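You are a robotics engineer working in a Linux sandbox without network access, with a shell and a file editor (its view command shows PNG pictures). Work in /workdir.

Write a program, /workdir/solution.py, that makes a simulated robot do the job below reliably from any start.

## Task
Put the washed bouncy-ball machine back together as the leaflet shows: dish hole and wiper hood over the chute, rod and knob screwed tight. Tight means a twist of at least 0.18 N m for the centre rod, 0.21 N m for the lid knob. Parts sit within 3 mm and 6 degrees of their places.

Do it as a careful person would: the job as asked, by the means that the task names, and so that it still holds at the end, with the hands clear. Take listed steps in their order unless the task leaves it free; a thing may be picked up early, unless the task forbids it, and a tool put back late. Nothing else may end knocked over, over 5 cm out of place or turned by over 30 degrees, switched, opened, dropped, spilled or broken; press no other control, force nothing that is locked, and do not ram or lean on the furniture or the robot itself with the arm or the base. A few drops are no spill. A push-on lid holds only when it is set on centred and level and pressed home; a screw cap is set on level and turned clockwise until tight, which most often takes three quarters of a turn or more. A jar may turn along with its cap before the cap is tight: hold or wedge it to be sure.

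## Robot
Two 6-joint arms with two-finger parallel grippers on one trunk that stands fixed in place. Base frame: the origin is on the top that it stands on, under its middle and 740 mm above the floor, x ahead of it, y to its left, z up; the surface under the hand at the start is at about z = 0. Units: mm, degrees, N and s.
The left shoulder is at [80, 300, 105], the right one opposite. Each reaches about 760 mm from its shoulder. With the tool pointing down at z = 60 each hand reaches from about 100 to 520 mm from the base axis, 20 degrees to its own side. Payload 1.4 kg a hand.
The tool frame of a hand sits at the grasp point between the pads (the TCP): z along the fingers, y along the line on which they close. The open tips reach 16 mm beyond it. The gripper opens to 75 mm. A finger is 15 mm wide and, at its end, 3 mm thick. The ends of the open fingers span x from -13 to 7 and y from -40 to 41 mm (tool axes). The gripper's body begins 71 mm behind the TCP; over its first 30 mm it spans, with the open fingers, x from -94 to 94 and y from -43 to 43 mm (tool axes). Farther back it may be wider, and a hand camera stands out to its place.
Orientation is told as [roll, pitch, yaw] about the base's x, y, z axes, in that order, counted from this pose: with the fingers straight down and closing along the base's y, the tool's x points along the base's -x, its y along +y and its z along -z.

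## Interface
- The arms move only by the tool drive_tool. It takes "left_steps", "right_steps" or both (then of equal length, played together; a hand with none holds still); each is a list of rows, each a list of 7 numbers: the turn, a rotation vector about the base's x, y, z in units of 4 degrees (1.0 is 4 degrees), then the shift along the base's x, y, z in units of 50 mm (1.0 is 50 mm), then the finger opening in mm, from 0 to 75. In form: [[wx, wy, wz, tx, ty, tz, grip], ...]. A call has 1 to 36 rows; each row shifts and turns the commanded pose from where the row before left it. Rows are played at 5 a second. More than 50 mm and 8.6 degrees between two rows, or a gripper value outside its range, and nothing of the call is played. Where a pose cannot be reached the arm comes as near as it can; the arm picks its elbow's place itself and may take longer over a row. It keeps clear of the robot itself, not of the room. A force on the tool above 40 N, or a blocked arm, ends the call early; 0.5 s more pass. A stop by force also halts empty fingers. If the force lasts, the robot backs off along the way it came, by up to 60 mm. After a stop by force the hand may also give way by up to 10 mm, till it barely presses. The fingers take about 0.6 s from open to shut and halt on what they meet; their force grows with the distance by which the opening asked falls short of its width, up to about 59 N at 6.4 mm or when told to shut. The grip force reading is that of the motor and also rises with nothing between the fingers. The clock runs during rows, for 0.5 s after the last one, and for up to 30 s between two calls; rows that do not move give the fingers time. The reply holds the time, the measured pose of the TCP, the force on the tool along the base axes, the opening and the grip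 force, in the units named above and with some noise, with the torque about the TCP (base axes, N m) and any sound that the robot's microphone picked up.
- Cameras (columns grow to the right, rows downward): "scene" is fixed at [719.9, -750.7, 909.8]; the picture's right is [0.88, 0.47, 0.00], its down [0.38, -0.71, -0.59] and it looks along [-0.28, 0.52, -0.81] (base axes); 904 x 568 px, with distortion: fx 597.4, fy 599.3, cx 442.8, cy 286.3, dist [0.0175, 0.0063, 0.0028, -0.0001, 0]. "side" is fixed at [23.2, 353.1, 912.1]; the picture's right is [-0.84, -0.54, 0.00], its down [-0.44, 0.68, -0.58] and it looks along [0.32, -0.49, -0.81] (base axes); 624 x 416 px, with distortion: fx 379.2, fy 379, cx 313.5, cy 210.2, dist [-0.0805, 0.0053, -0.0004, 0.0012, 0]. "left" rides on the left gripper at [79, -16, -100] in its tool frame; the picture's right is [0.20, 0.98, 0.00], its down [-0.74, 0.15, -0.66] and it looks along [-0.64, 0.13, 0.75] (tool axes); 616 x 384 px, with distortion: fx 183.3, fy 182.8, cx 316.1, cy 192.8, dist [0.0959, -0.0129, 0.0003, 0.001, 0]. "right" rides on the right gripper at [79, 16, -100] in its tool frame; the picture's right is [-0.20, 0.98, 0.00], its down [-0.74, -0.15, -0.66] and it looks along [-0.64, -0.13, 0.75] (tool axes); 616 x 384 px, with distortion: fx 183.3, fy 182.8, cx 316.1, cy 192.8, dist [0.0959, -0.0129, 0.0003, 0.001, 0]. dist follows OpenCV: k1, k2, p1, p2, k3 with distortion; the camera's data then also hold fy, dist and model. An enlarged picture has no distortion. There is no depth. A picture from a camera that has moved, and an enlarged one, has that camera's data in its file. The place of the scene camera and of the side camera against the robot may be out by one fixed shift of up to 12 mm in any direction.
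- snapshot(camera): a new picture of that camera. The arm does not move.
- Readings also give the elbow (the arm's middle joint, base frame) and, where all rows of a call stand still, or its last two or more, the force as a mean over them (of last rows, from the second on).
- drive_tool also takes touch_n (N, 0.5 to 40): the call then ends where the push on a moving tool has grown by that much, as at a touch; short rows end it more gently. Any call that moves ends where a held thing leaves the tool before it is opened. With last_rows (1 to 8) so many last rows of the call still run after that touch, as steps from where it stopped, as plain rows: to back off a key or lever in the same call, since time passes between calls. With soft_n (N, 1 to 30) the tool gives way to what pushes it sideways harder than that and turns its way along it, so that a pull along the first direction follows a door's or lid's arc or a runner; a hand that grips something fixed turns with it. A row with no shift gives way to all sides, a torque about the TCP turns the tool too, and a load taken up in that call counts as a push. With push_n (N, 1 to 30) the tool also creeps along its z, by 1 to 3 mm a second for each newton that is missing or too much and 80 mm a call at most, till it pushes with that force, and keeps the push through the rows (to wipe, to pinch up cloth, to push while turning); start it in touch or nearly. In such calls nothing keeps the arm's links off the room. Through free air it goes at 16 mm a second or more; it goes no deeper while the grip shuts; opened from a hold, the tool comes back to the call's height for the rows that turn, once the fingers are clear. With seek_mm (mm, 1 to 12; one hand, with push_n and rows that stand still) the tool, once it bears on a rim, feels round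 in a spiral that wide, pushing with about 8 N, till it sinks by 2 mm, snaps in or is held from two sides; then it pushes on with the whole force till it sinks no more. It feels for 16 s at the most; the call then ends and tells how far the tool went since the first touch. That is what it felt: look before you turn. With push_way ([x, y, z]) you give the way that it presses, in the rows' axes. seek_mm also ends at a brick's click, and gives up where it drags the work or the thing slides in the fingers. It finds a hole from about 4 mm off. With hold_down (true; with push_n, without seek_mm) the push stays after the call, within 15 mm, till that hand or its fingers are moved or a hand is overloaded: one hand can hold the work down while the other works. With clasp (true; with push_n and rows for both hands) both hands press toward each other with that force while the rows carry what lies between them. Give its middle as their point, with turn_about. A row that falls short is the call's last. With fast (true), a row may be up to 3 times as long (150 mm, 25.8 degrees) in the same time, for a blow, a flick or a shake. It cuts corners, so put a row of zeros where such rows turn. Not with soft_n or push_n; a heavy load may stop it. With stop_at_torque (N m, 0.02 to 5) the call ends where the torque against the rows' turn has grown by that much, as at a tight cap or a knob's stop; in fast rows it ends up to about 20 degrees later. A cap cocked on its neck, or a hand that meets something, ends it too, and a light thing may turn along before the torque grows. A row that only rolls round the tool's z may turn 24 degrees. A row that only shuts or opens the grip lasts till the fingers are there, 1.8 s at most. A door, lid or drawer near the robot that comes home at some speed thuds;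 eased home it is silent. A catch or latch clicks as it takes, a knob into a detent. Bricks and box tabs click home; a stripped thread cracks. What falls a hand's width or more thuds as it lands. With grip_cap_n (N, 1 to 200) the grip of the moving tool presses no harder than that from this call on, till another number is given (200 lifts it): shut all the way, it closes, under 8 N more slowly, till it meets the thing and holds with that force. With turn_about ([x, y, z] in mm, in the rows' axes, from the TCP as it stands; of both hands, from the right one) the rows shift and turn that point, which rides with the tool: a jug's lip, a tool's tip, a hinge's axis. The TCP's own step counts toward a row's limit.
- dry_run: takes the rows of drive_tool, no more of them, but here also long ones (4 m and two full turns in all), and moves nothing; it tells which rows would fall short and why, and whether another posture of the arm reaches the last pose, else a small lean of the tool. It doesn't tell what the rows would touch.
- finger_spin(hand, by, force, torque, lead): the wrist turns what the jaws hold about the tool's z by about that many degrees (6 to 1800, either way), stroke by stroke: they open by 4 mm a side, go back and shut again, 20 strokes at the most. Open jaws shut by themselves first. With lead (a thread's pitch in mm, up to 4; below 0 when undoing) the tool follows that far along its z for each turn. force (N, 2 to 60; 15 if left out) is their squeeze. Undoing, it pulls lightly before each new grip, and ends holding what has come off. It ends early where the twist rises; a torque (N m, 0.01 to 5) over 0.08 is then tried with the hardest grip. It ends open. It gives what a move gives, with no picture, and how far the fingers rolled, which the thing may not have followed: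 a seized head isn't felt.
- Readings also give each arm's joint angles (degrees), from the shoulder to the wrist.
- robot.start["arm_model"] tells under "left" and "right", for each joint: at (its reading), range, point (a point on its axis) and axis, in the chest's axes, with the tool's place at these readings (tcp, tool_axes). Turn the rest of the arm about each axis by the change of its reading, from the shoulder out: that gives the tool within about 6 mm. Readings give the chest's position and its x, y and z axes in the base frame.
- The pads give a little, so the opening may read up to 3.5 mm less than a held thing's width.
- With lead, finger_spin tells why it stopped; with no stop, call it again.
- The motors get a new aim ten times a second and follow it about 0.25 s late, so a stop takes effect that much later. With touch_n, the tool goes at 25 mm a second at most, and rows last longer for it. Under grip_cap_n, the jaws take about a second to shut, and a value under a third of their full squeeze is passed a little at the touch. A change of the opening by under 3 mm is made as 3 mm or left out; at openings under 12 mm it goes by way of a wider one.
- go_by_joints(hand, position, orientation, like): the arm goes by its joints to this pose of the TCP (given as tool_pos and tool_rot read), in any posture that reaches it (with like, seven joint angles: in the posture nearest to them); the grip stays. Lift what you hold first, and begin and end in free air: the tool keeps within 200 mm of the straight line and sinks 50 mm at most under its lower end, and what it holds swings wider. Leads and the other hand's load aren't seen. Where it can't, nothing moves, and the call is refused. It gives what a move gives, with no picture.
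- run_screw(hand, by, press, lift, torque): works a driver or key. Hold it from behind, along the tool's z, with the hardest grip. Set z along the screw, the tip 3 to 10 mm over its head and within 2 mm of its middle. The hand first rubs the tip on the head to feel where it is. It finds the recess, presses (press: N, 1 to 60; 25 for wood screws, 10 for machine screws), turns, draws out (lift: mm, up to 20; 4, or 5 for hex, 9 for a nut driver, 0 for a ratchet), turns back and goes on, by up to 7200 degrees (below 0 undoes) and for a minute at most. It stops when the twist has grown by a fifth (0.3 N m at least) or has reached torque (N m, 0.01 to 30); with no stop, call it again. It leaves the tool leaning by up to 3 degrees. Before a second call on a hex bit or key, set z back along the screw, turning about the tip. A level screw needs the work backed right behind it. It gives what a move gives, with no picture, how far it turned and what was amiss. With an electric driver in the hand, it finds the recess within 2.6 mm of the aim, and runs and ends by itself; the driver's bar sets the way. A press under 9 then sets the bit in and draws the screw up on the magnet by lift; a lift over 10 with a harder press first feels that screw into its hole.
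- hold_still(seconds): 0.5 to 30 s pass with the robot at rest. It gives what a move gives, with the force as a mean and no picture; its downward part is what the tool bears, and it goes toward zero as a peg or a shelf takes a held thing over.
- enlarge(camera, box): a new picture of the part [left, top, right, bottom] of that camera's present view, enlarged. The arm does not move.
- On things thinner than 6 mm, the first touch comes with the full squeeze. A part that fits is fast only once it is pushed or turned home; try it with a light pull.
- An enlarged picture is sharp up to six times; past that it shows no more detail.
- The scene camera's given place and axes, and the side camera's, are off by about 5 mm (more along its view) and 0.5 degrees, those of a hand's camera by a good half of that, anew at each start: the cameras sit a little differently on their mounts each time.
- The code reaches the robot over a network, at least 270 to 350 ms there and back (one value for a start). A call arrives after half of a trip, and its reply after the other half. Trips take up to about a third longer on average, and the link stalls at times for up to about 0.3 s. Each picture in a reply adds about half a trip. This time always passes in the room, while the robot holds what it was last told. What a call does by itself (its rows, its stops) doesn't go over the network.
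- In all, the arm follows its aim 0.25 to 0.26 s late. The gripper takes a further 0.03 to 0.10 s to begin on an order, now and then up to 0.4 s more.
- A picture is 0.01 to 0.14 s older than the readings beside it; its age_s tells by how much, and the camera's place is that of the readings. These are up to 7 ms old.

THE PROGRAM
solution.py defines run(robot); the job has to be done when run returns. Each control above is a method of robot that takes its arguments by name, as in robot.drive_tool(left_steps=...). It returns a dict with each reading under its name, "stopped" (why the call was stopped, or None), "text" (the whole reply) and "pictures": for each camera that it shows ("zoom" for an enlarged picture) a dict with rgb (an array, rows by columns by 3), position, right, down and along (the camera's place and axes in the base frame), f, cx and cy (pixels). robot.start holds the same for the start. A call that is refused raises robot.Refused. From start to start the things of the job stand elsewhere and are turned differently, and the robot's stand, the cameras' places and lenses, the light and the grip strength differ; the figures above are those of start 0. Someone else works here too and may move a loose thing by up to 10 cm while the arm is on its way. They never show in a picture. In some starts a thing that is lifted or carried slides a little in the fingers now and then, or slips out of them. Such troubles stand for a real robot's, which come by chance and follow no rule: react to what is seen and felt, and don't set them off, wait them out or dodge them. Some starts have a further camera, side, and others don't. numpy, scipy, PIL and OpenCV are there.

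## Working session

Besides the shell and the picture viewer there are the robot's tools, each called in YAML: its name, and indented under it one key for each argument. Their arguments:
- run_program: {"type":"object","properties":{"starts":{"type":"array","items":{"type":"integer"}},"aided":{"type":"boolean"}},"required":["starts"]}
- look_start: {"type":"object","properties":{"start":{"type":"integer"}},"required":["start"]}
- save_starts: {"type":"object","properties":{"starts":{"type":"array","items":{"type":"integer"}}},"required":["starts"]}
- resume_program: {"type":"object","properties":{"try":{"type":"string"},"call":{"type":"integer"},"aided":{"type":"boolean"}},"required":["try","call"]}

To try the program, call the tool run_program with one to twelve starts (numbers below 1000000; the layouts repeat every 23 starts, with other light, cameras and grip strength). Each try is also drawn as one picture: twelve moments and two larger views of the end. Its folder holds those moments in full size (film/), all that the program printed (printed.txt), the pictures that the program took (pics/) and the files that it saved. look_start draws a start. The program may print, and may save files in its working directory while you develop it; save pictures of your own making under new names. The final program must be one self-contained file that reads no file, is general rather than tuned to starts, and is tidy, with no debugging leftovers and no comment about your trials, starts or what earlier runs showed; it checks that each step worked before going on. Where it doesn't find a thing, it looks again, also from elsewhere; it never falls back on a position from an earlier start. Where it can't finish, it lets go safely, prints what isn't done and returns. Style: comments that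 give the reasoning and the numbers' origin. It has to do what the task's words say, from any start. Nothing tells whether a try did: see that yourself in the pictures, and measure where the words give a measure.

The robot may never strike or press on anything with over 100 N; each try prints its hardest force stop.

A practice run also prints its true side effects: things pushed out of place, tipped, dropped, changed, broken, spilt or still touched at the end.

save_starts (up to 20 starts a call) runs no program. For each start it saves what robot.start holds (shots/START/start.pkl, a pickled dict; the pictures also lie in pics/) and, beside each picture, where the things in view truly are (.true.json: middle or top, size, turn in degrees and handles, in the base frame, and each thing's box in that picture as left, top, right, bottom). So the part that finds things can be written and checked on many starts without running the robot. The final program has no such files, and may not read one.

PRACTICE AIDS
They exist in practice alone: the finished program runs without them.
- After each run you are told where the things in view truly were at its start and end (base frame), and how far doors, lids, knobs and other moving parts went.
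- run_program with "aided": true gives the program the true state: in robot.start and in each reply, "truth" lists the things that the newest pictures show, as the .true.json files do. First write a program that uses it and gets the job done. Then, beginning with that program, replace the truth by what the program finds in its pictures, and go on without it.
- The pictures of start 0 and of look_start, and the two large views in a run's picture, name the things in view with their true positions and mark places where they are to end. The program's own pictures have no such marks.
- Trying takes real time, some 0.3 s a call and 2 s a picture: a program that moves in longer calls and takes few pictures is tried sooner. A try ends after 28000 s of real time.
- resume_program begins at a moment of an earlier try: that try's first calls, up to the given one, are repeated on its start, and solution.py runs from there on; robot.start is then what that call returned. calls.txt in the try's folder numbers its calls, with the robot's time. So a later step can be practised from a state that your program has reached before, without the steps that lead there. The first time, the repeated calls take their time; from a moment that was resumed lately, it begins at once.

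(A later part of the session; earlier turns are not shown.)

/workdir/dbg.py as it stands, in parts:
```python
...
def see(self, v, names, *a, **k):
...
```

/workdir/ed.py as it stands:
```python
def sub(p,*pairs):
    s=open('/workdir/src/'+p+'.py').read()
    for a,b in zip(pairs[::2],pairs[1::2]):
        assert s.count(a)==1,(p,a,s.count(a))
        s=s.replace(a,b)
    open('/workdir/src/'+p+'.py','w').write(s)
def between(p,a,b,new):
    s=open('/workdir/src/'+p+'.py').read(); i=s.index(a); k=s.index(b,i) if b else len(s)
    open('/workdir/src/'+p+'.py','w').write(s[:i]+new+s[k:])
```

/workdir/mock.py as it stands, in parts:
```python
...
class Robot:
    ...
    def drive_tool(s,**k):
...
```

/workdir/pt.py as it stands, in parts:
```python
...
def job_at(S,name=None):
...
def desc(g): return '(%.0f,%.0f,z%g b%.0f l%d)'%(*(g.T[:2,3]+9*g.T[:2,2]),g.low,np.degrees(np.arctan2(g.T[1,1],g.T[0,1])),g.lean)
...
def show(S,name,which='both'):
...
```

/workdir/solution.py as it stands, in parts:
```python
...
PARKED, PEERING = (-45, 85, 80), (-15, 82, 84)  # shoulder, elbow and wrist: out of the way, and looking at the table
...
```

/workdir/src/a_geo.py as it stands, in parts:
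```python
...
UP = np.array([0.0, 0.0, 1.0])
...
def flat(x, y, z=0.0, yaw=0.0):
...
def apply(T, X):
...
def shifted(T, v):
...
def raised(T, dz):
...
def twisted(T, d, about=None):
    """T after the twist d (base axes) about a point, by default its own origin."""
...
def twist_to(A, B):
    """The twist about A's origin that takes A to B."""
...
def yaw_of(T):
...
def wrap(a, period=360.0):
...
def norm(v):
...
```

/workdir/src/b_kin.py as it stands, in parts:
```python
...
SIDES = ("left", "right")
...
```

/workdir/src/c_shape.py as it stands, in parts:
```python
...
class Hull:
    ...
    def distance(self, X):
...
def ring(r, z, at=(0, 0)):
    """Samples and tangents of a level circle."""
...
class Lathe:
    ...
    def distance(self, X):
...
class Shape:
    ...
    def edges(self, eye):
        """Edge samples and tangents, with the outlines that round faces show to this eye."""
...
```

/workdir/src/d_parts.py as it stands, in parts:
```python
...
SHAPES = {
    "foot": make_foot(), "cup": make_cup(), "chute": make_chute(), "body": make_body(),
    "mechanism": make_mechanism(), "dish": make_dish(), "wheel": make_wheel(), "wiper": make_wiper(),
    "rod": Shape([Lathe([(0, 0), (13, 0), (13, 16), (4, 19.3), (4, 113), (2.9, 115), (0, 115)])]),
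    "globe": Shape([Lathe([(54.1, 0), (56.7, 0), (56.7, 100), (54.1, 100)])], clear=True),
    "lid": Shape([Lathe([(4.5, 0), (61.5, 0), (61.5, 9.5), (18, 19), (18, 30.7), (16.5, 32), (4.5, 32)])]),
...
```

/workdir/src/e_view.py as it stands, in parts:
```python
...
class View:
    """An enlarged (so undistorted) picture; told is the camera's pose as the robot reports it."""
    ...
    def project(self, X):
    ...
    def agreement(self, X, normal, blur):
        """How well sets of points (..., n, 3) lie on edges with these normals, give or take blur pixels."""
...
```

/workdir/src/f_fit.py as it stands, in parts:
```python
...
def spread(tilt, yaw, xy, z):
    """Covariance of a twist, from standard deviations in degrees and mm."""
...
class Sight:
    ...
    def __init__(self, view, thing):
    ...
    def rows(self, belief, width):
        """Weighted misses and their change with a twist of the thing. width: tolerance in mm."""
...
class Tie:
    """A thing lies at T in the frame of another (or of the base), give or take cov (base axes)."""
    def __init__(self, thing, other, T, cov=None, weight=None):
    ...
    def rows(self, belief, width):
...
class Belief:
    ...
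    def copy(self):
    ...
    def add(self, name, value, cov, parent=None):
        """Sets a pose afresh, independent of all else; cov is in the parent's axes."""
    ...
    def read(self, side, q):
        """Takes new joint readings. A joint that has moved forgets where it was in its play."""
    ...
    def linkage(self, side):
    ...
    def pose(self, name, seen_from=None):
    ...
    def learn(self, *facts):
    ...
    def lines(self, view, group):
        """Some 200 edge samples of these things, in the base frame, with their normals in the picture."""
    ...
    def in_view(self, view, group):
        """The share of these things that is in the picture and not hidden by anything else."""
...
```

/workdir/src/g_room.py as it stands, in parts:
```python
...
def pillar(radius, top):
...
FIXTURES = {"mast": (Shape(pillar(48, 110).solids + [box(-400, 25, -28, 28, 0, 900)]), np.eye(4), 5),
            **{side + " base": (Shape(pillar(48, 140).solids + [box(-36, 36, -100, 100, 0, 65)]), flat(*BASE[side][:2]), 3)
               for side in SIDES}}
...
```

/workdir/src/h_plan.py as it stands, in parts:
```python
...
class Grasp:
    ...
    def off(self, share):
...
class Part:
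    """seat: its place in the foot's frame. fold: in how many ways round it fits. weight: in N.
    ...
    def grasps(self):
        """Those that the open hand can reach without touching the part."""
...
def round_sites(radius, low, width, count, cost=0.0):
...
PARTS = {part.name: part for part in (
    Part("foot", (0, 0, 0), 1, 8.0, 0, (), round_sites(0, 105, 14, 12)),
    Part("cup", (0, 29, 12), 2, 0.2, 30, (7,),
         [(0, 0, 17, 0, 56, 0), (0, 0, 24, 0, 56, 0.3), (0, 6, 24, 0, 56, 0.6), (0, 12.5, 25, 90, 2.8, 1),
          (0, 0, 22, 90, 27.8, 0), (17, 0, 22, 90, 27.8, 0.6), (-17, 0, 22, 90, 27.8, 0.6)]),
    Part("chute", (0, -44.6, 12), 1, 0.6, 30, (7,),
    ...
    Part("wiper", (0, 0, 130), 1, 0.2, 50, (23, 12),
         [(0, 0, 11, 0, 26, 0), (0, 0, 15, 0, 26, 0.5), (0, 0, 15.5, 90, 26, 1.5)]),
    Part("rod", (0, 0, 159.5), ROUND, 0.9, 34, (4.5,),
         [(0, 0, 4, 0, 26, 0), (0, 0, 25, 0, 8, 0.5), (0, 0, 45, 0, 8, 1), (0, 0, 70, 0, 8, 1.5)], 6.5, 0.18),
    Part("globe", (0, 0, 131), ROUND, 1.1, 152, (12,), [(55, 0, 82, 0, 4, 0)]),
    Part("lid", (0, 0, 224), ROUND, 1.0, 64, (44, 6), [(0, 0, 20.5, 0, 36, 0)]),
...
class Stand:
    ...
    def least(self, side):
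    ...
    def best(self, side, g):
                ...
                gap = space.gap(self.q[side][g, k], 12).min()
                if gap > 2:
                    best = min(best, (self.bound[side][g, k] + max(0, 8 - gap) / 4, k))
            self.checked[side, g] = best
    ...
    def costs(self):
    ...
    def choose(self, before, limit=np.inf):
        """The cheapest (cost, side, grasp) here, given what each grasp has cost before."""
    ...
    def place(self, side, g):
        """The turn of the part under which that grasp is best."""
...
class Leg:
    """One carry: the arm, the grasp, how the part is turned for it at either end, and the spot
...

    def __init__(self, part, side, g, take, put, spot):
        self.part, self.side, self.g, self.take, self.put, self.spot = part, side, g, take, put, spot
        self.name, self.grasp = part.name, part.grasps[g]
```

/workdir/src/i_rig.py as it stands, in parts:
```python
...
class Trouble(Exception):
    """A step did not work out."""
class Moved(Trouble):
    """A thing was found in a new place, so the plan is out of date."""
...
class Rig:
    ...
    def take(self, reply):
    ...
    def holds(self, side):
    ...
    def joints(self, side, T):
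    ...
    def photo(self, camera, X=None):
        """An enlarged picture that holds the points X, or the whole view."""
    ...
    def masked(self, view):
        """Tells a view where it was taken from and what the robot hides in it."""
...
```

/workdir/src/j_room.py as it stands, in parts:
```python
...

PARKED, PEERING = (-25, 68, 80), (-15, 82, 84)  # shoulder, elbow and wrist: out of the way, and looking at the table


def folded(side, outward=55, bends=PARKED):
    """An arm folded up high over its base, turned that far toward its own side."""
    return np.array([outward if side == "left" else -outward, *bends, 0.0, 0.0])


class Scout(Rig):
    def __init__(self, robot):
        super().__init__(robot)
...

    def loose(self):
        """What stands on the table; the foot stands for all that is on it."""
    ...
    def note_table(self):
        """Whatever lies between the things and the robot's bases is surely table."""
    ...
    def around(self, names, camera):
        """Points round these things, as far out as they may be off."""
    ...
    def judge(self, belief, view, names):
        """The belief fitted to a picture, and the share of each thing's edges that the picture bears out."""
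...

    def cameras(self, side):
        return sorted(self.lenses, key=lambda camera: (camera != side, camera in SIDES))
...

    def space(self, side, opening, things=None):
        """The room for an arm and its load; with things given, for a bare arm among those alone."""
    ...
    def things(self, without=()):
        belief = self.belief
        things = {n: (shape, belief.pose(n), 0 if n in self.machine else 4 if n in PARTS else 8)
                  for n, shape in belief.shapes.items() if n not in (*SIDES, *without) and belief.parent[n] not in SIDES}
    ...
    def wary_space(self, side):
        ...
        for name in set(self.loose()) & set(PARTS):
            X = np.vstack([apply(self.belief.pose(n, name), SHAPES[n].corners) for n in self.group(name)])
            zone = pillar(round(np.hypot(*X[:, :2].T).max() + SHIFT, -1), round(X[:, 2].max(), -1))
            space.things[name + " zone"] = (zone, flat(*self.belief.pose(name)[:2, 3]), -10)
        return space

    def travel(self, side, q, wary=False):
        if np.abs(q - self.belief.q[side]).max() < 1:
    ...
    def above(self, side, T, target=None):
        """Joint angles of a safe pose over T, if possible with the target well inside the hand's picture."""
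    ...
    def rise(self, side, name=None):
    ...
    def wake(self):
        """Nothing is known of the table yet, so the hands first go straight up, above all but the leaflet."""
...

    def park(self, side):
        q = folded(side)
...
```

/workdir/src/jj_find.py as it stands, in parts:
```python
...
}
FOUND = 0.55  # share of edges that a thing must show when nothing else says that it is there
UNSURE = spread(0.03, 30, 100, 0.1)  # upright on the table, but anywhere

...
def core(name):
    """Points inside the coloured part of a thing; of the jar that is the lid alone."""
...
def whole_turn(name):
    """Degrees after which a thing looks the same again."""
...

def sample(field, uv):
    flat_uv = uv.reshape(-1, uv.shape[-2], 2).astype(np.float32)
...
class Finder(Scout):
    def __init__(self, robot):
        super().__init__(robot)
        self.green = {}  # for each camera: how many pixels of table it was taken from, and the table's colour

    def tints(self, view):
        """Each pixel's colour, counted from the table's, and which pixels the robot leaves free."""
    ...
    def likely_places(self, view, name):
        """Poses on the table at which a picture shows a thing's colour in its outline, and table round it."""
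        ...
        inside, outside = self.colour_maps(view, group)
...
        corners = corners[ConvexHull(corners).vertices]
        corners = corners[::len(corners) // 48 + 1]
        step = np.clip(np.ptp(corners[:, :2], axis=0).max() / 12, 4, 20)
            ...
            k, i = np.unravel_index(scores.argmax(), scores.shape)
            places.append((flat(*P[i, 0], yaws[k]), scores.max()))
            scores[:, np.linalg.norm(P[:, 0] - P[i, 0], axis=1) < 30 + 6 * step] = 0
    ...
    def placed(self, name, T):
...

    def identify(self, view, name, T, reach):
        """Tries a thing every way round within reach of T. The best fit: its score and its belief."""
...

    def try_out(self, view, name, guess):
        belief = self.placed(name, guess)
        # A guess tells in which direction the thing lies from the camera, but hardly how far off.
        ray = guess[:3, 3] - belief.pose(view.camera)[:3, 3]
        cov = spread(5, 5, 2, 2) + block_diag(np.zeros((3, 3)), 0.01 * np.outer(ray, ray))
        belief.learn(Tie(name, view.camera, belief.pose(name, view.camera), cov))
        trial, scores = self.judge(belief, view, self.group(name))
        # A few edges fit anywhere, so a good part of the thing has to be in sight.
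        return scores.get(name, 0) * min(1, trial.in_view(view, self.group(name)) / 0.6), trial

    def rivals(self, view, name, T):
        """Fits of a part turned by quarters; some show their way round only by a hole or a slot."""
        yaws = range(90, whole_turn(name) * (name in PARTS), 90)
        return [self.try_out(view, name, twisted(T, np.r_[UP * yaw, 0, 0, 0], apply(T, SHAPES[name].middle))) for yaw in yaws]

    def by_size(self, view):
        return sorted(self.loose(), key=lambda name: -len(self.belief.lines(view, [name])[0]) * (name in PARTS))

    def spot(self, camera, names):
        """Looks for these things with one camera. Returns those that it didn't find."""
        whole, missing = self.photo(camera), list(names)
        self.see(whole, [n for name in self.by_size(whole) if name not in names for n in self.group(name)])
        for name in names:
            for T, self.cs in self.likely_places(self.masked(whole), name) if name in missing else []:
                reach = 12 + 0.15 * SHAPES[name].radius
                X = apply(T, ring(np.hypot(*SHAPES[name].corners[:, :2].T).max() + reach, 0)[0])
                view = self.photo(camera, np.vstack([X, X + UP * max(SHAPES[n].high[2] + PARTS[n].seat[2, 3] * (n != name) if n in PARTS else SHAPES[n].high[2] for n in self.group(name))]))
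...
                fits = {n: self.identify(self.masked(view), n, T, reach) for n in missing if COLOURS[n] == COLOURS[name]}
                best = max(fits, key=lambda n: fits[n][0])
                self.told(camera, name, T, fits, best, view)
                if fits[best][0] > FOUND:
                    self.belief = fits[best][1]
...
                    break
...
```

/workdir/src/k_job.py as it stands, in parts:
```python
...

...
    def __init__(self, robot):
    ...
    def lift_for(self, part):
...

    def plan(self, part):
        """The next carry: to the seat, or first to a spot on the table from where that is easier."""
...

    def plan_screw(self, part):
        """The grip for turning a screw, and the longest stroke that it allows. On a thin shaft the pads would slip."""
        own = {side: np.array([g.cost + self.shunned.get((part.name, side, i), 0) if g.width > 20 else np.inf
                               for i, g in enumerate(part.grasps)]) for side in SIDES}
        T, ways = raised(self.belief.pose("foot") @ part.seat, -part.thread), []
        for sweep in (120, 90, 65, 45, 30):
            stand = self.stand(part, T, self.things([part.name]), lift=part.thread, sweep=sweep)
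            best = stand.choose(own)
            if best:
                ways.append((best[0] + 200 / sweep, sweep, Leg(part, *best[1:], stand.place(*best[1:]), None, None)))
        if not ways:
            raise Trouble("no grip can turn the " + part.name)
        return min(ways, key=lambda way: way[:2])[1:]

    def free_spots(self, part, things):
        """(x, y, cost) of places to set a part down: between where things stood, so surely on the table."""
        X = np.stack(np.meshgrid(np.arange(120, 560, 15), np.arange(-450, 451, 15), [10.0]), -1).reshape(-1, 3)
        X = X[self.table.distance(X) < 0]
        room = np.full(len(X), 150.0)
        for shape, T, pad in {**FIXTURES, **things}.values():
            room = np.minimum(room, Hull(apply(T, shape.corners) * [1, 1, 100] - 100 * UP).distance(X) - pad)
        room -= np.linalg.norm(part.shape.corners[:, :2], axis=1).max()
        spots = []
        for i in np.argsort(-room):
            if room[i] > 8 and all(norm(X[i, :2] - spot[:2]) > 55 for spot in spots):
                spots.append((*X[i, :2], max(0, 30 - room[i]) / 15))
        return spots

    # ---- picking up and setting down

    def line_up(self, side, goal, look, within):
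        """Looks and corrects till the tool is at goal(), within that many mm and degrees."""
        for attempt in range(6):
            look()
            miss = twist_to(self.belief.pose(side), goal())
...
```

```bash
cd /workdir; python3 - <<'E'
exec(open('/workdir/ed.py').read())
between('j_room','PARKED, PEERING','class Scout','''PARKED, PEERING = (-25, 68, 80), (-15, 82, 84)  # shoulder, elbow and wrist: out of the way, and looking at the table


def folded(side, outward=55, roll=0, bends=PARKED):
    """An arm folded up high over its base, turned that far toward its own side."""
    sign = 1.0 if side == "left" else -1.0
    return np.array([sign * outward, *bends, 0, sign * roll])


''')
between('j_room','    def cameras(self, side)','    def space(self','''    def cameras(self, side=None):
        """This hand's camera first, then the fixed ones; a parked hand looks away from the work."""
        cameras = [camera for camera in self.lenses if camera not in SIDES or not self.parked(camera)]
        return sorted(cameras, key=lambda camera: (camera != side, camera in SIDES))

    def in_sight(self, camera, name):
        """The share of a thing that a camera could see now."""
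        return self.belief.in_view(self.masked(View(camera + " eye", self.lenses[camera])), self.group(name))

''')
between('j_room','    def park(self, side)',None,'''    def parked(self, side):
        return np.abs(self.belief.q[side] - folded(side)).max() < 5

    def park(self, side):
        if not self.parked(side):
            self.rise(side)
            self.travel(side, folded(side), wary=True)
''')
sub('j_room','''        return space

    def travel''','''        if not set(PARTS) <= set(self.belief.shapes):
            space.things["unknown zone"] = (pillar(1000, SHAPES["foot"].high[2]), np.eye(4), 0)
        return space

    def travel''')
between('jj_find','    def identify(self',None,'''    def try_out(self, view, name, guess):
        """The score and the belief after fitting a thing afresh from a guess."""
        belief = self.placed(name, guess)
        # A guess tells in which direction the thing lies from the camera, but hardly how far off.
        ray = guess[:3, 3] - belief.pose(view.camera)[:3, 3]
        cov = spread(5, 5, 2, 2) + block_diag(np.zeros((3, 3)), 0.01 * np.outer(ray, ray))
        belief.learn(Tie(name, view.camera, belief.pose(name, view.camera), cov))
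        trial, scores = self.judge(belief, view, self.group(name))
        # A few edges fit anywhere, so a good part of the thing has to be in sight.
        return scores.get(name, 0) * min(1, trial.in_view(view, self.group(name)) / 0.6), trial

    def quarters(self, view, name, T):
        """Fits of a part at T and turned by quarters; some show their way round only by a hole or a slot."""
        yaws = range(0, whole_turn(name) if name in PARTS else 1, 90)
        return [self.try_out(view, name, spun(name, T, yaw)) for yaw in yaws]

    def identify(self, view, name, T, reach):
        """Tries a thing every way round within reach of T. The best fit: its score and its belief."""
        grid = np.linspace(-reach, reach, 21)
        shifts, guesses = np.stack(np.meshgrid(grid, grid, [0.0]), -1).reshape(-1, 1, 3), []
        for yaw in range(0, whole_turn(name), 15) if name != "leaflet" else range(-12, 13, 3):
            guess = spun(name, T, yaw)
            X, normal = self.placed(name, guess).lines(view, self.group(name))
            if len(X) > 20:
                px = view.f / np.median(view.project(X)[1])
                scores = view.agreement(X + shifts, normal, max(reach / 10, 0.035 * SHAPES[name].radius) * px)
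                guesses.append((-scores.max(), yaw, shifted(guess, shifts[scores.argmax(), 0])))
        fits = {}
        for _, yaw, guess in sorted(guesses, key=lambda guess: guess[:2]):
            if len(fits) < 3 and all(abs(wrap(yaw - other, whole_turn(name))) > 25 for other in fits):
                fits[yaw] = self.try_out(view, name, guess)
        best = max(fits.values(), key=first, default=(0, None))
        return max([best] + self.quarters(view, name, best[1].pose(name)), key=first) if best[0] > 0.35 else best

    def spot(self, camera, names):
        """Looks for these things with one camera. Returns those that it didn't find."""
        whole, missing = self.photo(camera), list(names)
        # The things that are known tell how the camera truly stands; the plainest go first.
        known = sorted(set(self.loose()) - set(names), key=lambda n: (
            -self.belief.in_view(whole, [n]) * min(SHAPES[n].radius, 70) * (n in PARTS and n != "globe"), n))
        self.see(whole, [n for name in known for n in self.group(name)])
        for name in names:
            for T in self.likely_places(self.masked(whole), name) if name in missing else []:
                corners, reach = self.envelope(name), 12 + 0.15 * SHAPES[name].radius
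                X = apply(T, ring(np.hypot(*corners[:, :2].T).max() + reach, 0)[0])
                view = self.photo(camera, np.vstack([X, X + UP * corners[:, 2].max()]))
                # Parts of one colour are told apart by their edges.
                score, belief, best = max(((*self.identify(self.masked(view), n, T, reach), n)
                                           for n in missing if COLOURS[n] == COLOURS[name]), key=first)
                if score > FOUND + 0.18 * (best == "leaflet"):  # its long edges fit even when it is slid along them
                    self.belief, self.lead[best] = belief, 0.0
                    missing.remove(best)
                if name not in missing:
                    break
        return missing

    def vantages(self, side=None):
        """Yields the cameras as they stand, and again each time that a free arm has gone to another look."""
        yield from self.cameras(side)
        for count, look in enumerate(LOOKS):
            for side, mate in (SIDES, SIDES[::-1]):
                with contextlib.suppress(Trouble):
                    if not self.holds(side):
                        if not self.holds(mate):
                            self.park(mate)
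                        self.rise(side)
                        self.travel(side, folded(side, *look, PEERING), wary=True)
                        yield from self.cameras(side)[:3 if count < 2 else 1]

    def survey(self):
        """Finds everything. The first looks are taken anyway, since they teach how each arm is bent."""
        self.wake()
        for side in SIDES:
            self.look(side, [side])
        missing, looks = list(COLOURS), 0
        for camera in self.vantages():
            looks += camera in SIDES
            if missing or camera in SIDES:
                missing = self.spot(camera, missing)
            if not missing and looks >= 4:
                break
        lost = [name for name in missing if name in PARTS]
        if lost:
            raise Trouble("can't find the " + ", ".join(lost))
        self.note_table()

    def find(self, side, name):
        for camera in self.vantages(side):
            if not self.spot(camera, [name]):
                return
        raise Trouble("can't find the " + name)

    def confirm(self, side, name):
        """Is the thing where it is thought to be? Asks one camera after the other."""
        group = self.group(name)
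        for camera in self.cameras(side):
            if self.in_sight(camera, name) > 0.35:
                view = self.photo(camera, self.around(group, camera))
                there = self.see(view, group)[group[0]]
                if there and len(group) == 1:
                    self.check_way_round(view, name)
                if there is not None:
                    return there
        return None

    def check_way_round(self, view, name):
        """Keeps count of how much better a part fits as it is than turned by quarters, and turns it if it doesn't."""
        if whole_turn(name) > 90 and self.lead.get(name, 1) < 0.1:
            fits = self.quarters(view, name, self.belief.pose(name))
            score, belief = max(fits[1:], key=first)
            self.lead[name] += fits[0][0] - score
            if self.lead[name] < -0.005:
                self.belief, self.lead[name] = belief, -self.lead[name]

    def look_round(self, side, name, near):
        """Checks a thing and those near a point, and finds again what isn't there. Moved, if any is elsewhere."""
        names = [n for n in self.loose() if n in PARTS and (n == name or norm((self.belief.pose(n)[:3, 3] - near)[:2]) < 330)]
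        before = {n: self.belief.pose(n) for n in names}
        doubtful = [n for n in names if n == name and self.confirm(side, n) is False]
        if not doubtful and set(names) - {name}:
            there = self.see(self.photo(side), [n for n in names for n in self.group(n)], keep=False)
            doubtful = [n for n in names if n != name and there[n] is False and self.confirm(side, n) is False]
        for n in doubtful:
            self.find(side, n)
        for n in names:
            moved = twist_to(before[n], self.belief.pose(n))
            if norm(moved[3:]) > 12 or abs(moved[2]) > 10:
                raise Moved(n)

    def approach(self, side, goal, name):
        """Crosses high over the table, makes sure that nothing has moved, and only then goes down."""
        target = self.belief.pose(name)[:3, 3] if name else goal()[:3, 3] * [1, 1, 0]
        lookout = self.above(side, goal(), target)
        self.rise(side)
        if lookout is not None:
            self.travel(side, lookout, wary=True)
        self.look_round(side, name, target)
        self.park(SIDES[side == "left"])
        self.travel(side, self.joints(side, goal()))
''')
sub('jj_find','''places.append((flat(*P[i, 0], yaws[k]), scores.max()))''','''places.append(flat(*P[i, 0], yaws[k]))''',
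'''        local = {n: np.eye(4) if n == name else self.belief.pose(n, name) for n in group}
        inner = np.vstack([apply(T, core(n)) for n, T in local.items()])[::len(group)]
        corners = np.vstack([apply(T, SHAPES[n].corners) for n, T in local.items()])
        corners = corners[ConvexHull(corners).vertices]
''','''        inner = np.vstack([core(name)] + [apply(self.belief.value[n], core(n)) for n in group[1:]])[::len(group)]
        corners = self.envelope(name)
''',
'''FOUND = 0.55  #''','''FOUND = 0.5  #''',
'''UNSURE = ''','''LOOKS = ((-65, 40), (-25, -60), (-55, 80), (0, 80), (30, -80), (55, 40))  # first and last joint: they cover the table
UNSURE = ''',
'''def sample(field''','''def spun(name, T, yaw):
    return twisted(T, np.r_[UP * yaw, 0, 0, 0], apply(T, SHAPES[name].middle))


def first(items):
    return items[0]


def sample(field''',
'''and the table's colour
''','''and the table's colour
        self.lead = {}  # for each part: by how much its way round has fitted better than any other
''')
sub('j_room','''    def loose(self):''','''    def envelope(self, name):
        """Corners of the hull round a thing and all that moves with it, in its own frame."""
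        X = np.vstack([SHAPES[name].corners] + [apply(self.belief.value[n], SHAPES[n].corners) for n in self.group(name)[1:]])
        return X[ConvexHull(X).vertices]

    def loose(self):''',
'''            X = np.vstack([apply(self.belief.pose(n, name), SHAPES[n].corners) for n in self.group(name)])
''','''            X = self.envelope(name)
''')
E
grep -n "for first in" src/*.py; python3 - <<'E'
exec(open('/workdir/pt.py').read())
import os; os.chdir('/workdir')
show(15,'globe','here'); show(15,'wiper','here'); show(19,'cup','here')
print(sorted({(g.lean) for g in PARTS['globe'].grasps}))
for S in (15,):
    j=job_at(S,'globe'); p=PARTS['globe']; st=j.stand(p,j.belief.pose('globe'),j.things(['globe']))
    for gi,g in enumerate(p.grasps):
        tools=j.belief.pose('globe')@p.turns[:,None]@np.array([g.T,raised(g.T,20),raised(g.T,40)])
        room=j.belief.linkage('right').joints(tools)[1]; print(desc(g),room.max(0))
E
```

```text
src/i_rig.py:83:        for first in range(0, len(rows), 36):
src/j_room.py:163:        for first in range(0, len(q), 30):
== 15 globe [ 733. -410.] 12 foot [ 317.6 -200.6] -125 spots 59
here 0
== 15 wiper [ 623.6 -219. ] -90 foot [ 317.6 -200.6] -125 spots 59
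here 0
     r(0,0,z11 b180 l52) {'rod': 0}
     r(0,0,z15 b180 l52) {'rod': 0}
     r(0,0,z11 b180 l44) {'rod': -2}
     r(0,0,z15 b180 l44) {'rod': -2}
     r(0,0,z11 b180 l36) {'rod': -4}
== 19 cup [ 582. -129.] -52 foot [ 322.1 -132.1] 98 spots 34
here 0
     r(0,12,z25 b-90 l60) {'self/table': 1}
     r(0,0,z17 b0 l28) {'leaflet': 0}
     r(0,0,z17 b180 l28) {'leaflet': 0}
     r(0,0,z24 b0 l28) {'leaflet': 0}
     r(0,0,z24 b180 l28) {'leaflet': 0}
[0, 10, 20, 28, 36, 44, 52]
(55,0,z82 b0 l0) [-90. -90. -90.]
(55,0,z82 b0 l10) [-90. -90. -90.]
(55,0,z82 b0 l20) [-90. -90. -90.]
(55,0,z82 b0 l28) [-90. -90. -90.]
(55,0,z82 b0 l36) [-90. -90. -90.]
(55,0,z82 b0 l44) [-90. -90. -90.]
(55,0,z82 b0 l52) [ -5.4 -90.  -90. ]
(55,0,z82 b180 l0) [-90. -90. -90.]
(55,0,z82 b180 l10) [-90. -90. -90.]
(55,0,z82 b180 l20) [-90. -90. -90.]
(55,0,z82 b180 l28) [-90. -90. -90.]
(55,0,z82 b180 l36) [-90. -90. -90.]
(55,0,z82 b180 l44) [-90. -90. -90.]
(55,0,z82 b180 l52) [ -5.9 -90.  -90. ]
```

```bash
cd /workdir; python3 - <<'E'
exec(open('/workdir/ed.py').read())
sub('i_rig','''        for first in range(0, len(rows), 36):
            self.take(self.robot.drive_tool(**{side + "_steps": rows[first:first + 36]}, **options))
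            self.aim[side] = way[min(first + 36, len(rows))]''','''        for i in range(0, len(rows), 36):
            self.take(self.robot.drive_tool(**{side + "_steps": rows[i:i + 36]}, **options))
            self.aim[side] = way[min(i + 36, len(rows))]''')
sub('j_room','''        for first in range(0, len(q), 30):
            free = np.flatnonzero(space.gap(q[first:first + 30]) > 22)
            if len(free):
                return q[first + free[0]]''','''        for i in range(0, len(q), 30):
            free = np.flatnonzero(space.gap(q[i:i + 30]) > 22)
            if len(free):
                return q[i + free[0]]''','0 if n in self.machine else 4 if n in PARTS else 8','0 if n in self.machine else 2 if n in PARTS else 4')
sub('h_plan','''                if gap > 2:
                    best = min(best, (self.bound[side][g, k] + max(0, 8 - gap) / 4, k))''','''                if gap > 1:
                    best = min(best, (self.bound[side][g, k] + max(0, 9 - gap) / 4 + max(0, 3.5 - gap), k))''',
'''[(55, 0, 82, 0, 4, 0)]),''','''[(55, 0, 82, 0, 4, 0), (55, 0, 87, 0, 4, 1.5), (55, 0, 91, 0, 4, 3)]),''',
'''(0, 0, 15.5, 90, 26, 1.5)]),''','''(0, 0, 15.5, 90, 26, 1.5), (0, -32, 4, 0, 44, 1.5)]),''',
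'''    def __init__(self, part, side, g, take, put, spot):
        self.part, self.side, self.g, self.take, self.put, self.spot = part, side, g, take, put, spot
        self.name, self.grasp = part.name, part.grasps[g]''','''    def __init__(self, part, cost, side, g, take, put, spot):
        self.part, self.side, self.g, self.take, self.put, self.spot = part, side, g, take, put, spot
        self.name, self.grasp, self.cost = part.name, part.grasps[g], cost''',
'''Part("foot", (0, 0, 0), 1, 8.0, 0, (), round_sites(0, 105, 14, 12)),''','''Part("foot", (0, 0, 0), 1, 8.0, 0, (), round_sites(0, 105, 14, 12) + round_sites(0, 75, 14, 12, 0.5)),''')
between('k_job','    def plan(self, part)','    def plan_screw','''    def grasp_costs(self, part):
        return {side: np.array([g.cost + self.shunned.get((part.name, side, i), 0) for i, g in enumerate(part.grasps)])
                for side in SIDES}

    def take_off(self, part, things):
        """Where a part stands (None if it is in the hand), and what each grasp has cost once it is lifted."""
        own = self.grasp_costs(part)
        if self.held:
            return None, {side: np.where((np.arange(len(own[side])) == self.held.g) & self.holds(side), own[side], np.inf)
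                          for side in SIDES}
        here = self.stand(part, self.belief.pose(part.name), things, lift=self.lift_for(part))
        return here, {side: own[side] + cost for side, cost in here.costs().items()}

    def plan(self, part):
        """The next carry: to the seat, or first to a spot on the table from where that is easier."""
        things = self.things([part.name])
        here, before = self.take_off(part, things)
        seat = self.seat_stand(part, self.belief.pose("foot"), things)
        best, end = seat.choose(before), seat
        limit = best[0] - DETOUR if best else np.inf
        if limit > 0:
            own, ways = self.grasp_costs(part), []
            after = {side: own[side] + cost for side, cost in seat.costs().items()}
            for cost, T in self.free_spots(part, things):
                spot = self.stand(part, T, things)
                bound = sum(min((c[side] + spot.least(side)).min() for side in SIDES) for c in (before, after))
                ways.append((cost + bound, cost, spot))
            for bound, cost, spot in sorted(ways, key=first)[:120]:
                if bound >= limit - 0.3:
                    break
                there = spot.choose(before, limit - cost)
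                onward = there and spot.choose(after, limit - cost - there[0])
                if onward:
                    limit = cost + there[0] + onward[0]
                    best, end = (limit + DETOUR, *there[1:]), spot
        if best is None:
            raise Stuck("no grasp reaches both the %s and its seat" % part.name)
        return Leg(part, *best, here and here.place(*best[1:]), end.place(*best[1:]), None if end is seat else end.T)

    def to_come(self):
        return [part for part in PARTS.values() if part.name not in self.machine]

    def rehearse(self, foot):
        """What the carries to come would cost with the foot at that pose, played through on a copy."""
        twin, total = copy.copy(self), 0.0
        twin.belief, twin.machine, twin.held = self.belief.copy(), list(self.machine), None
        twin.belief.value["foot"] = foot
        for part in self.to_come():
            try:
                total += twin.plan(part).cost
            except Stuck:
                total += 100
            twin.belief.add(part.name, raised(part.seat, -part.thread), np.eye(6), "foot")
            twin.machine.append(part.name)
        return total

    def plan_foot(self):
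        """A carry of the foot to where its seats are much easier to reach, or None."""
        part, limit = PARTS["foot"], self.rehearse(self.belief.pose("foot")) - 3 * DETOUR
        if limit < EASY:
            return None
        things, ways, best = self.things(self.machine), [], None
        here, before = self.take_off(part, things)
        for cost, T in self.free_spots(part, things):
            # The seats beside the post and the highest one are the hard ones.
            for hard in (PARTS["globe"], PARTS["chute"], PARTS["cup"]):
                way = cost < np.inf and self.seat_stand(hard, T, {**things, "foot": (part.shape, T, 0)}).choose(self.grasp_costs(hard))
                cost += way[0] if way else np.inf
            ways.append((cost + norm(T[:3, 3] - here.T[:3, 3]) / 100, T))
        tried = 0
        for cost, T in sorted(ways, key=first):
            spot = self.stand(part, T, things)
            there = cost < np.inf and tried < 6 and spot.choose(before)
            if there:
                cost, tried = there[0] + self.rehearse(T), tried + 1
                if cost < limit:
                    limit, best = cost, Leg(part, *there, here.place(*there[1:]), spot.place(*there[1:]), T)
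        return best

''')
between('k_job','    def plan_screw','    # ---- picking up','''    def plan_screw(self, part):
        """The grip for turning a screw, and the longest stroke that it allows. On a thin shaft the pads would slip."""
        thick = np.array([g.width > 20 for g in part.grasps])
        own = {side: np.where(thick, cost, np.inf) for side, cost in self.grasp_costs(part).items()}
        T, ways = raised(self.belief.pose("foot") @ part.seat, -part.thread), []
        for sweep in (120, 90, 65, 45, 30):
            stand = self.stand(part, T, self.things([part.name]), lift=part.thread, sweep=sweep)
            best = stand.choose(own)
            if best:
                ways.append((best[0] + 200 / sweep, sweep, Leg(part, *best, stand.place(*best[1:]), None, None)))
        if not ways:
            raise Stuck("no grip can turn the " + part.name)
        return min(ways, key=first)[1:]

    def free_spots(self, part, things):
        """(cost, pose) of places to set a part down: between where things stood, so surely on the table."""
        grid = np.stack(np.meshgrid(np.arange(120, 560, 12), np.arange(-450, 451, 12), [10.0]), -1)
        room = -self.table.distance(grid) + 80
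        for shape, T, pad in {**FIXTURES, **things}.values():
            room = np.minimum(room, Hull(apply(T, shape.corners) * [1, 1, 100] - 100 * UP).distance(grid) - pad)
        rim = part.shape.corners[ConvexHull(part.shape.corners[:, :2]).vertices]
        rim = np.vstack([rim + t * (np.roll(rim, 1, 0) - rim) for t in np.arange(0, 1, 4 / max(len(rim) * 0.5, 16))])
        X, spots = grid.reshape(-1, 3) * [1, 1, 0], []
        for yaw in range(0, 360 // part.fold, 30):
            under = (X[:, None] + np.vstack([[0, 0, 0], apply(flat(0, 0, 0, yaw), rim)]) - grid[0, 0, 0])[..., :2] / 12
            gap = cv2.remap(np.float32(room[..., 0]), np.float32(under), None, cv2.INTER_LINEAR, borderMode=cv2.BORDER_REPLICATE).min(1)
            gap[(self.table.distance(X) > 0) | (room.ravel() < -part.shape.low[:2].max())] = 0
            while gap.max() > 8:
                i = gap.argmax()
                spots.append((max(0, 30 - gap[i]) / 15, flat(*X[i], yaw)))
                gap[np.linalg.norm(X - X[i], axis=1) < 60] = 0
        return spots

''')
sub('k_job','class Job(Finder):','''DETOUR = 4  # setting a part down on the way counts as much as a few awkward grasps
EASY = 22  # what all the carries cost at the least


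class Stuck(Trouble):
    """There is no way to do a step from where things stand."""


class Job(Finder):''')
E
cat > plantest.py <<'E'
exec(open('pt.py').read())
for S in eval(os.environ.get('S','range(23)')):
    j=job_at(S); line='%2d'%S; t=time.time()
    if set(PARTS)-set(j.belief.at): print(S,'missing'); continue
    if not os.environ.get('NOFOOT'):
        leg=j.plan_foot()
        if leg:
            d=twist_to(j.belief.pose('foot'),leg.spot); line+=' FOOT %s%d by %.0f/%.0f to %s'%(leg.side[0],leg.grasp.lean,norm(d[3:]),d[2],np.r_[leg.spot[:2,3],yaw_of(leg.spot)].round()); j.belief.value['foot']=leg.spot
    tot=0
    for n,p in list(PARTS.items())[1:]:
        line+=' %s:'%n[:2]
        for k in range(3):
            try: leg=j.plan(p)
            except Trouble:
                th=j.things([n]); c=lambda s:min(v.min() for v in s.costs().values())
                line+='--(%.0f,%.0f)'%(c(j.stand(p,j.belief.pose(n),th)),c(j.seat_stand(p,j.belief.pose('foot'),th))); break
            line+='%s%d'%(leg.side[0],leg.grasp.lean)+('/%.0f'%leg.cost if leg.cost>4.5 else ''); tot+=leg.cost*(k==0)
            if leg.spot is None: break
            j.belief.value[n]=leg.spot; line+='>'
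        j.belief.add(n,raised(p.seat,-p.thread),spread(1,1,1,1),'foot'); j.machine.append(n)
        if p.tight:
            try: sw,leg=j.plan_screw(p); line+='[%d]'%sw
            except Trouble: line+='[--]'
    print(line,'=%.0f'%tot,'%.0fs'%(time.time()-t),flush=True)
E
(NOFOOT=1 S='range(12)' python3 - < plantest.py > /tmp/a.txt 2>&1 &  NOFOOT=1 S='range(12,23)' python3 - < plantest.py > /tmp/b.txt 2>&1; wait); cat /tmp/a.txt /tmp/b.txt | cut -c1-220
```

```text
 0 cu:r-30/6 ch:r36 bo:l28/6>r52 me:l10/5>r28 di:l10/5>r36 wh:r36 wi:r52 ro:r44[90] gl:r52 li:r52 kn:r44[90] =36 9s
 1 cu:l-10/7>r-10 ch:r44/7>l36 bo:l36/6>l44 me:l28 di:l0/5>l28 wh:l28 wi:r28 ro:l36[65] gl:r52 li:r44 kn:l44[65] =36 13s
 2 cu:l36/9>l-30 ch:l44/6 bo:l44 me:l20 di:l10/5>l28 wh:r28 wi:r0/6>r36 ro:r36[120] gl:r52 li:r44 kn:r44[90] =35 16s
 3 cu:r44 ch:l10/11>l20/6 bo:l60 me:l-10/7>l44 di:l28 wh:l28 wi:r0/6>l28 ro:l44[120] gl:r68/5 li:l44 kn:l44[90] =41 11s
 4 cu:r-10 ch:r-10 bo:l20/6>r36 me:r20 di:r28 wh:r28 wi:r28 ro:r36[90] gl:r52 li:r44 kn:r44[90] =23 3s
 5 cu:r-10 ch:l36 bo:l60 me:r28 di:r28 wh:r28 wi:r36 ro:r36[120] gl:r52 li:r44 kn:r44[120] =18 2s
 6 cu:l0/5 ch:l36 bo:l10/6>l44 me:r28 di:l28 wh:r0/5>r36 wi:l44 ro:r36[120] gl:r60 li:r52 kn:l44[90] =31 9s
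 7 cu:l-20 ch:l-10 bo:--(0,0) me:l0/5>l20 di:l28 wh:l28 wi:l28 ro:l36[90] gl:l52 li:l52 kn:l44[90] =21 4s
 8 cu:r-20 ch:l44/7>r-10 bo:l10/6>l52 me:l20/6>r28 di:l44 wh:r28 wi:r36 ro:r36[90] gl:r52 li:r44 kn:r44[90] =33 6s
 9 cu:l-20 ch:r36 bo:l44 me:r36 di:l36 wh:l28 wi:r0/6>l28 ro:r36[120] gl:l52 li:l52 kn:r52[120] =23 4s
10 cu:r0/6 ch:r36 bo:l60 me:r10/5>r28 di:l36 wh:r0/5>r28 wi:r36 ro:r36[120] gl:r52 li:r44 kn:r44[90] =30 9s
11 cu:r-10 ch:r36 bo:l36/6>r36 me:r28 di:r28 wh:r28 wi:r36/10>l44 ro:r36[90] gl:r52 li:r44 kn:r44[90] =29 4s
12 cu:l0/7>r-30 ch:l0/6>r36 bo:r52 me:l10/5>l28 di:l44/5 wh:r-20 wi:r0/6>r28 ro:r36[120] gl:r52 li:r44 kn:r44[90] =40 13s
13 cu:l-10 ch:l0/6>l-10 bo:l20/8>l52 me:--(0,4) di:l28 wh:l36 wi:l0/6>l36 ro:l36[65] gl:--(0,inf) li:l52 kn:l52/5[30] =37 7s
14 cu:r52 ch:r36/11>l20/6 bo:l44 me:l36 di:l0/6>l28 wh:l28 wi:l44 ro:r36[120] gl:r60 li:l52 kn:l44[90] =38 7s
15 cu:r-10 ch:r0 bo:l20/6>r52 me:r20 di:r28 wh:r36 wi:r36/7 ro:r36[90] gl:r60 li:r44 kn:r44[90] =30 6s
16 cu:l-20 ch:r52/13>l20/6 bo:l44 me:l36 di:l28 wh:r0/5>r28 wi:r28 ro:r36[120] gl:r52 li:r44 kn:r44[90] =31 10s
17 cu:r52 ch:l28/7>l36 bo:l20/6>r44 me:l0/5>l28 di:l28 wh:l28 wi:r44 ro:r36[120] gl:r52 li:r44 kn:l44[90] =32 6s
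18 cu:r-10 ch:r-10/7>r44 bo:r44/6>r36 me:l44 di:r44 wh:r28 wi:r28 ro:r36[90] gl:r52 li:r44 kn:r44[65] =31 5s
19 cu:r28/8>r44 ch:r20/6 bo:l28/6>r36 me:l44 di:l36/5 wh:r28 wi:r20 ro:r36[90] gl:r52 li:r44 kn:r44[90] =39 8s
20 cu:l44 ch:r20/6 bo:l44 me:l36 di:r28 wh:r10/5>r28 wi:r28 ro:r36[120] gl:r52 li:r44 kn:r52[90] =28 8s
21 cu:r0/6 ch:r28/7 bo:l20/6>r44 me:l28/5>r20 di:r28 wh:r28 wi:r28 ro:r36[90] gl:r52 li:r44 kn:r44[90] =35 7s
22 cu:l-10 ch:l36 bo:l44/5 me:l28/7>r44 di:l28 wh:l28 wi:r20/6>l28 ro:l36[90] gl:l52 li:l44 kn:l44[90] =34 7s
```

```bash
cd /workdir; ls; wc -l src/*.py
```

```text
armdata.py
armdata5844.pkl
armdata5845.pkl
armfit.pkl
armfit.py
armmodel.py
armmodel2.py
calib0.py
cams0.pkl
data0.py
dbg.py
dev.py
dims.json
dims.py
dims1.json
ed.py
findtest.py
fingerfit.py
mk.py
mock.py
old
pics
plantest.py
prog_aided.py
prog_dry.py
prog_fr.py
prog_head.py
prog_r.py
prog_screw.py
pt.py
replay.py
runs
sheet.py
sheet2.py
shots
solution.py
src
start0
sv.py
truthinit.py
view
    83 src/a_geo.py
    97 src/b_kin.py
   139 src/c_shape.py
   101 src/d_parts.py
   100 src/e_view.py
   245 src/f_fit.py
   168 src/g_room.py
   137 src/h_plan.py
   159 src/i_rig.py
   188 src/j_room.py
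   269 src/jj_find.py
   395 src/k_job.py
  2081 total
```

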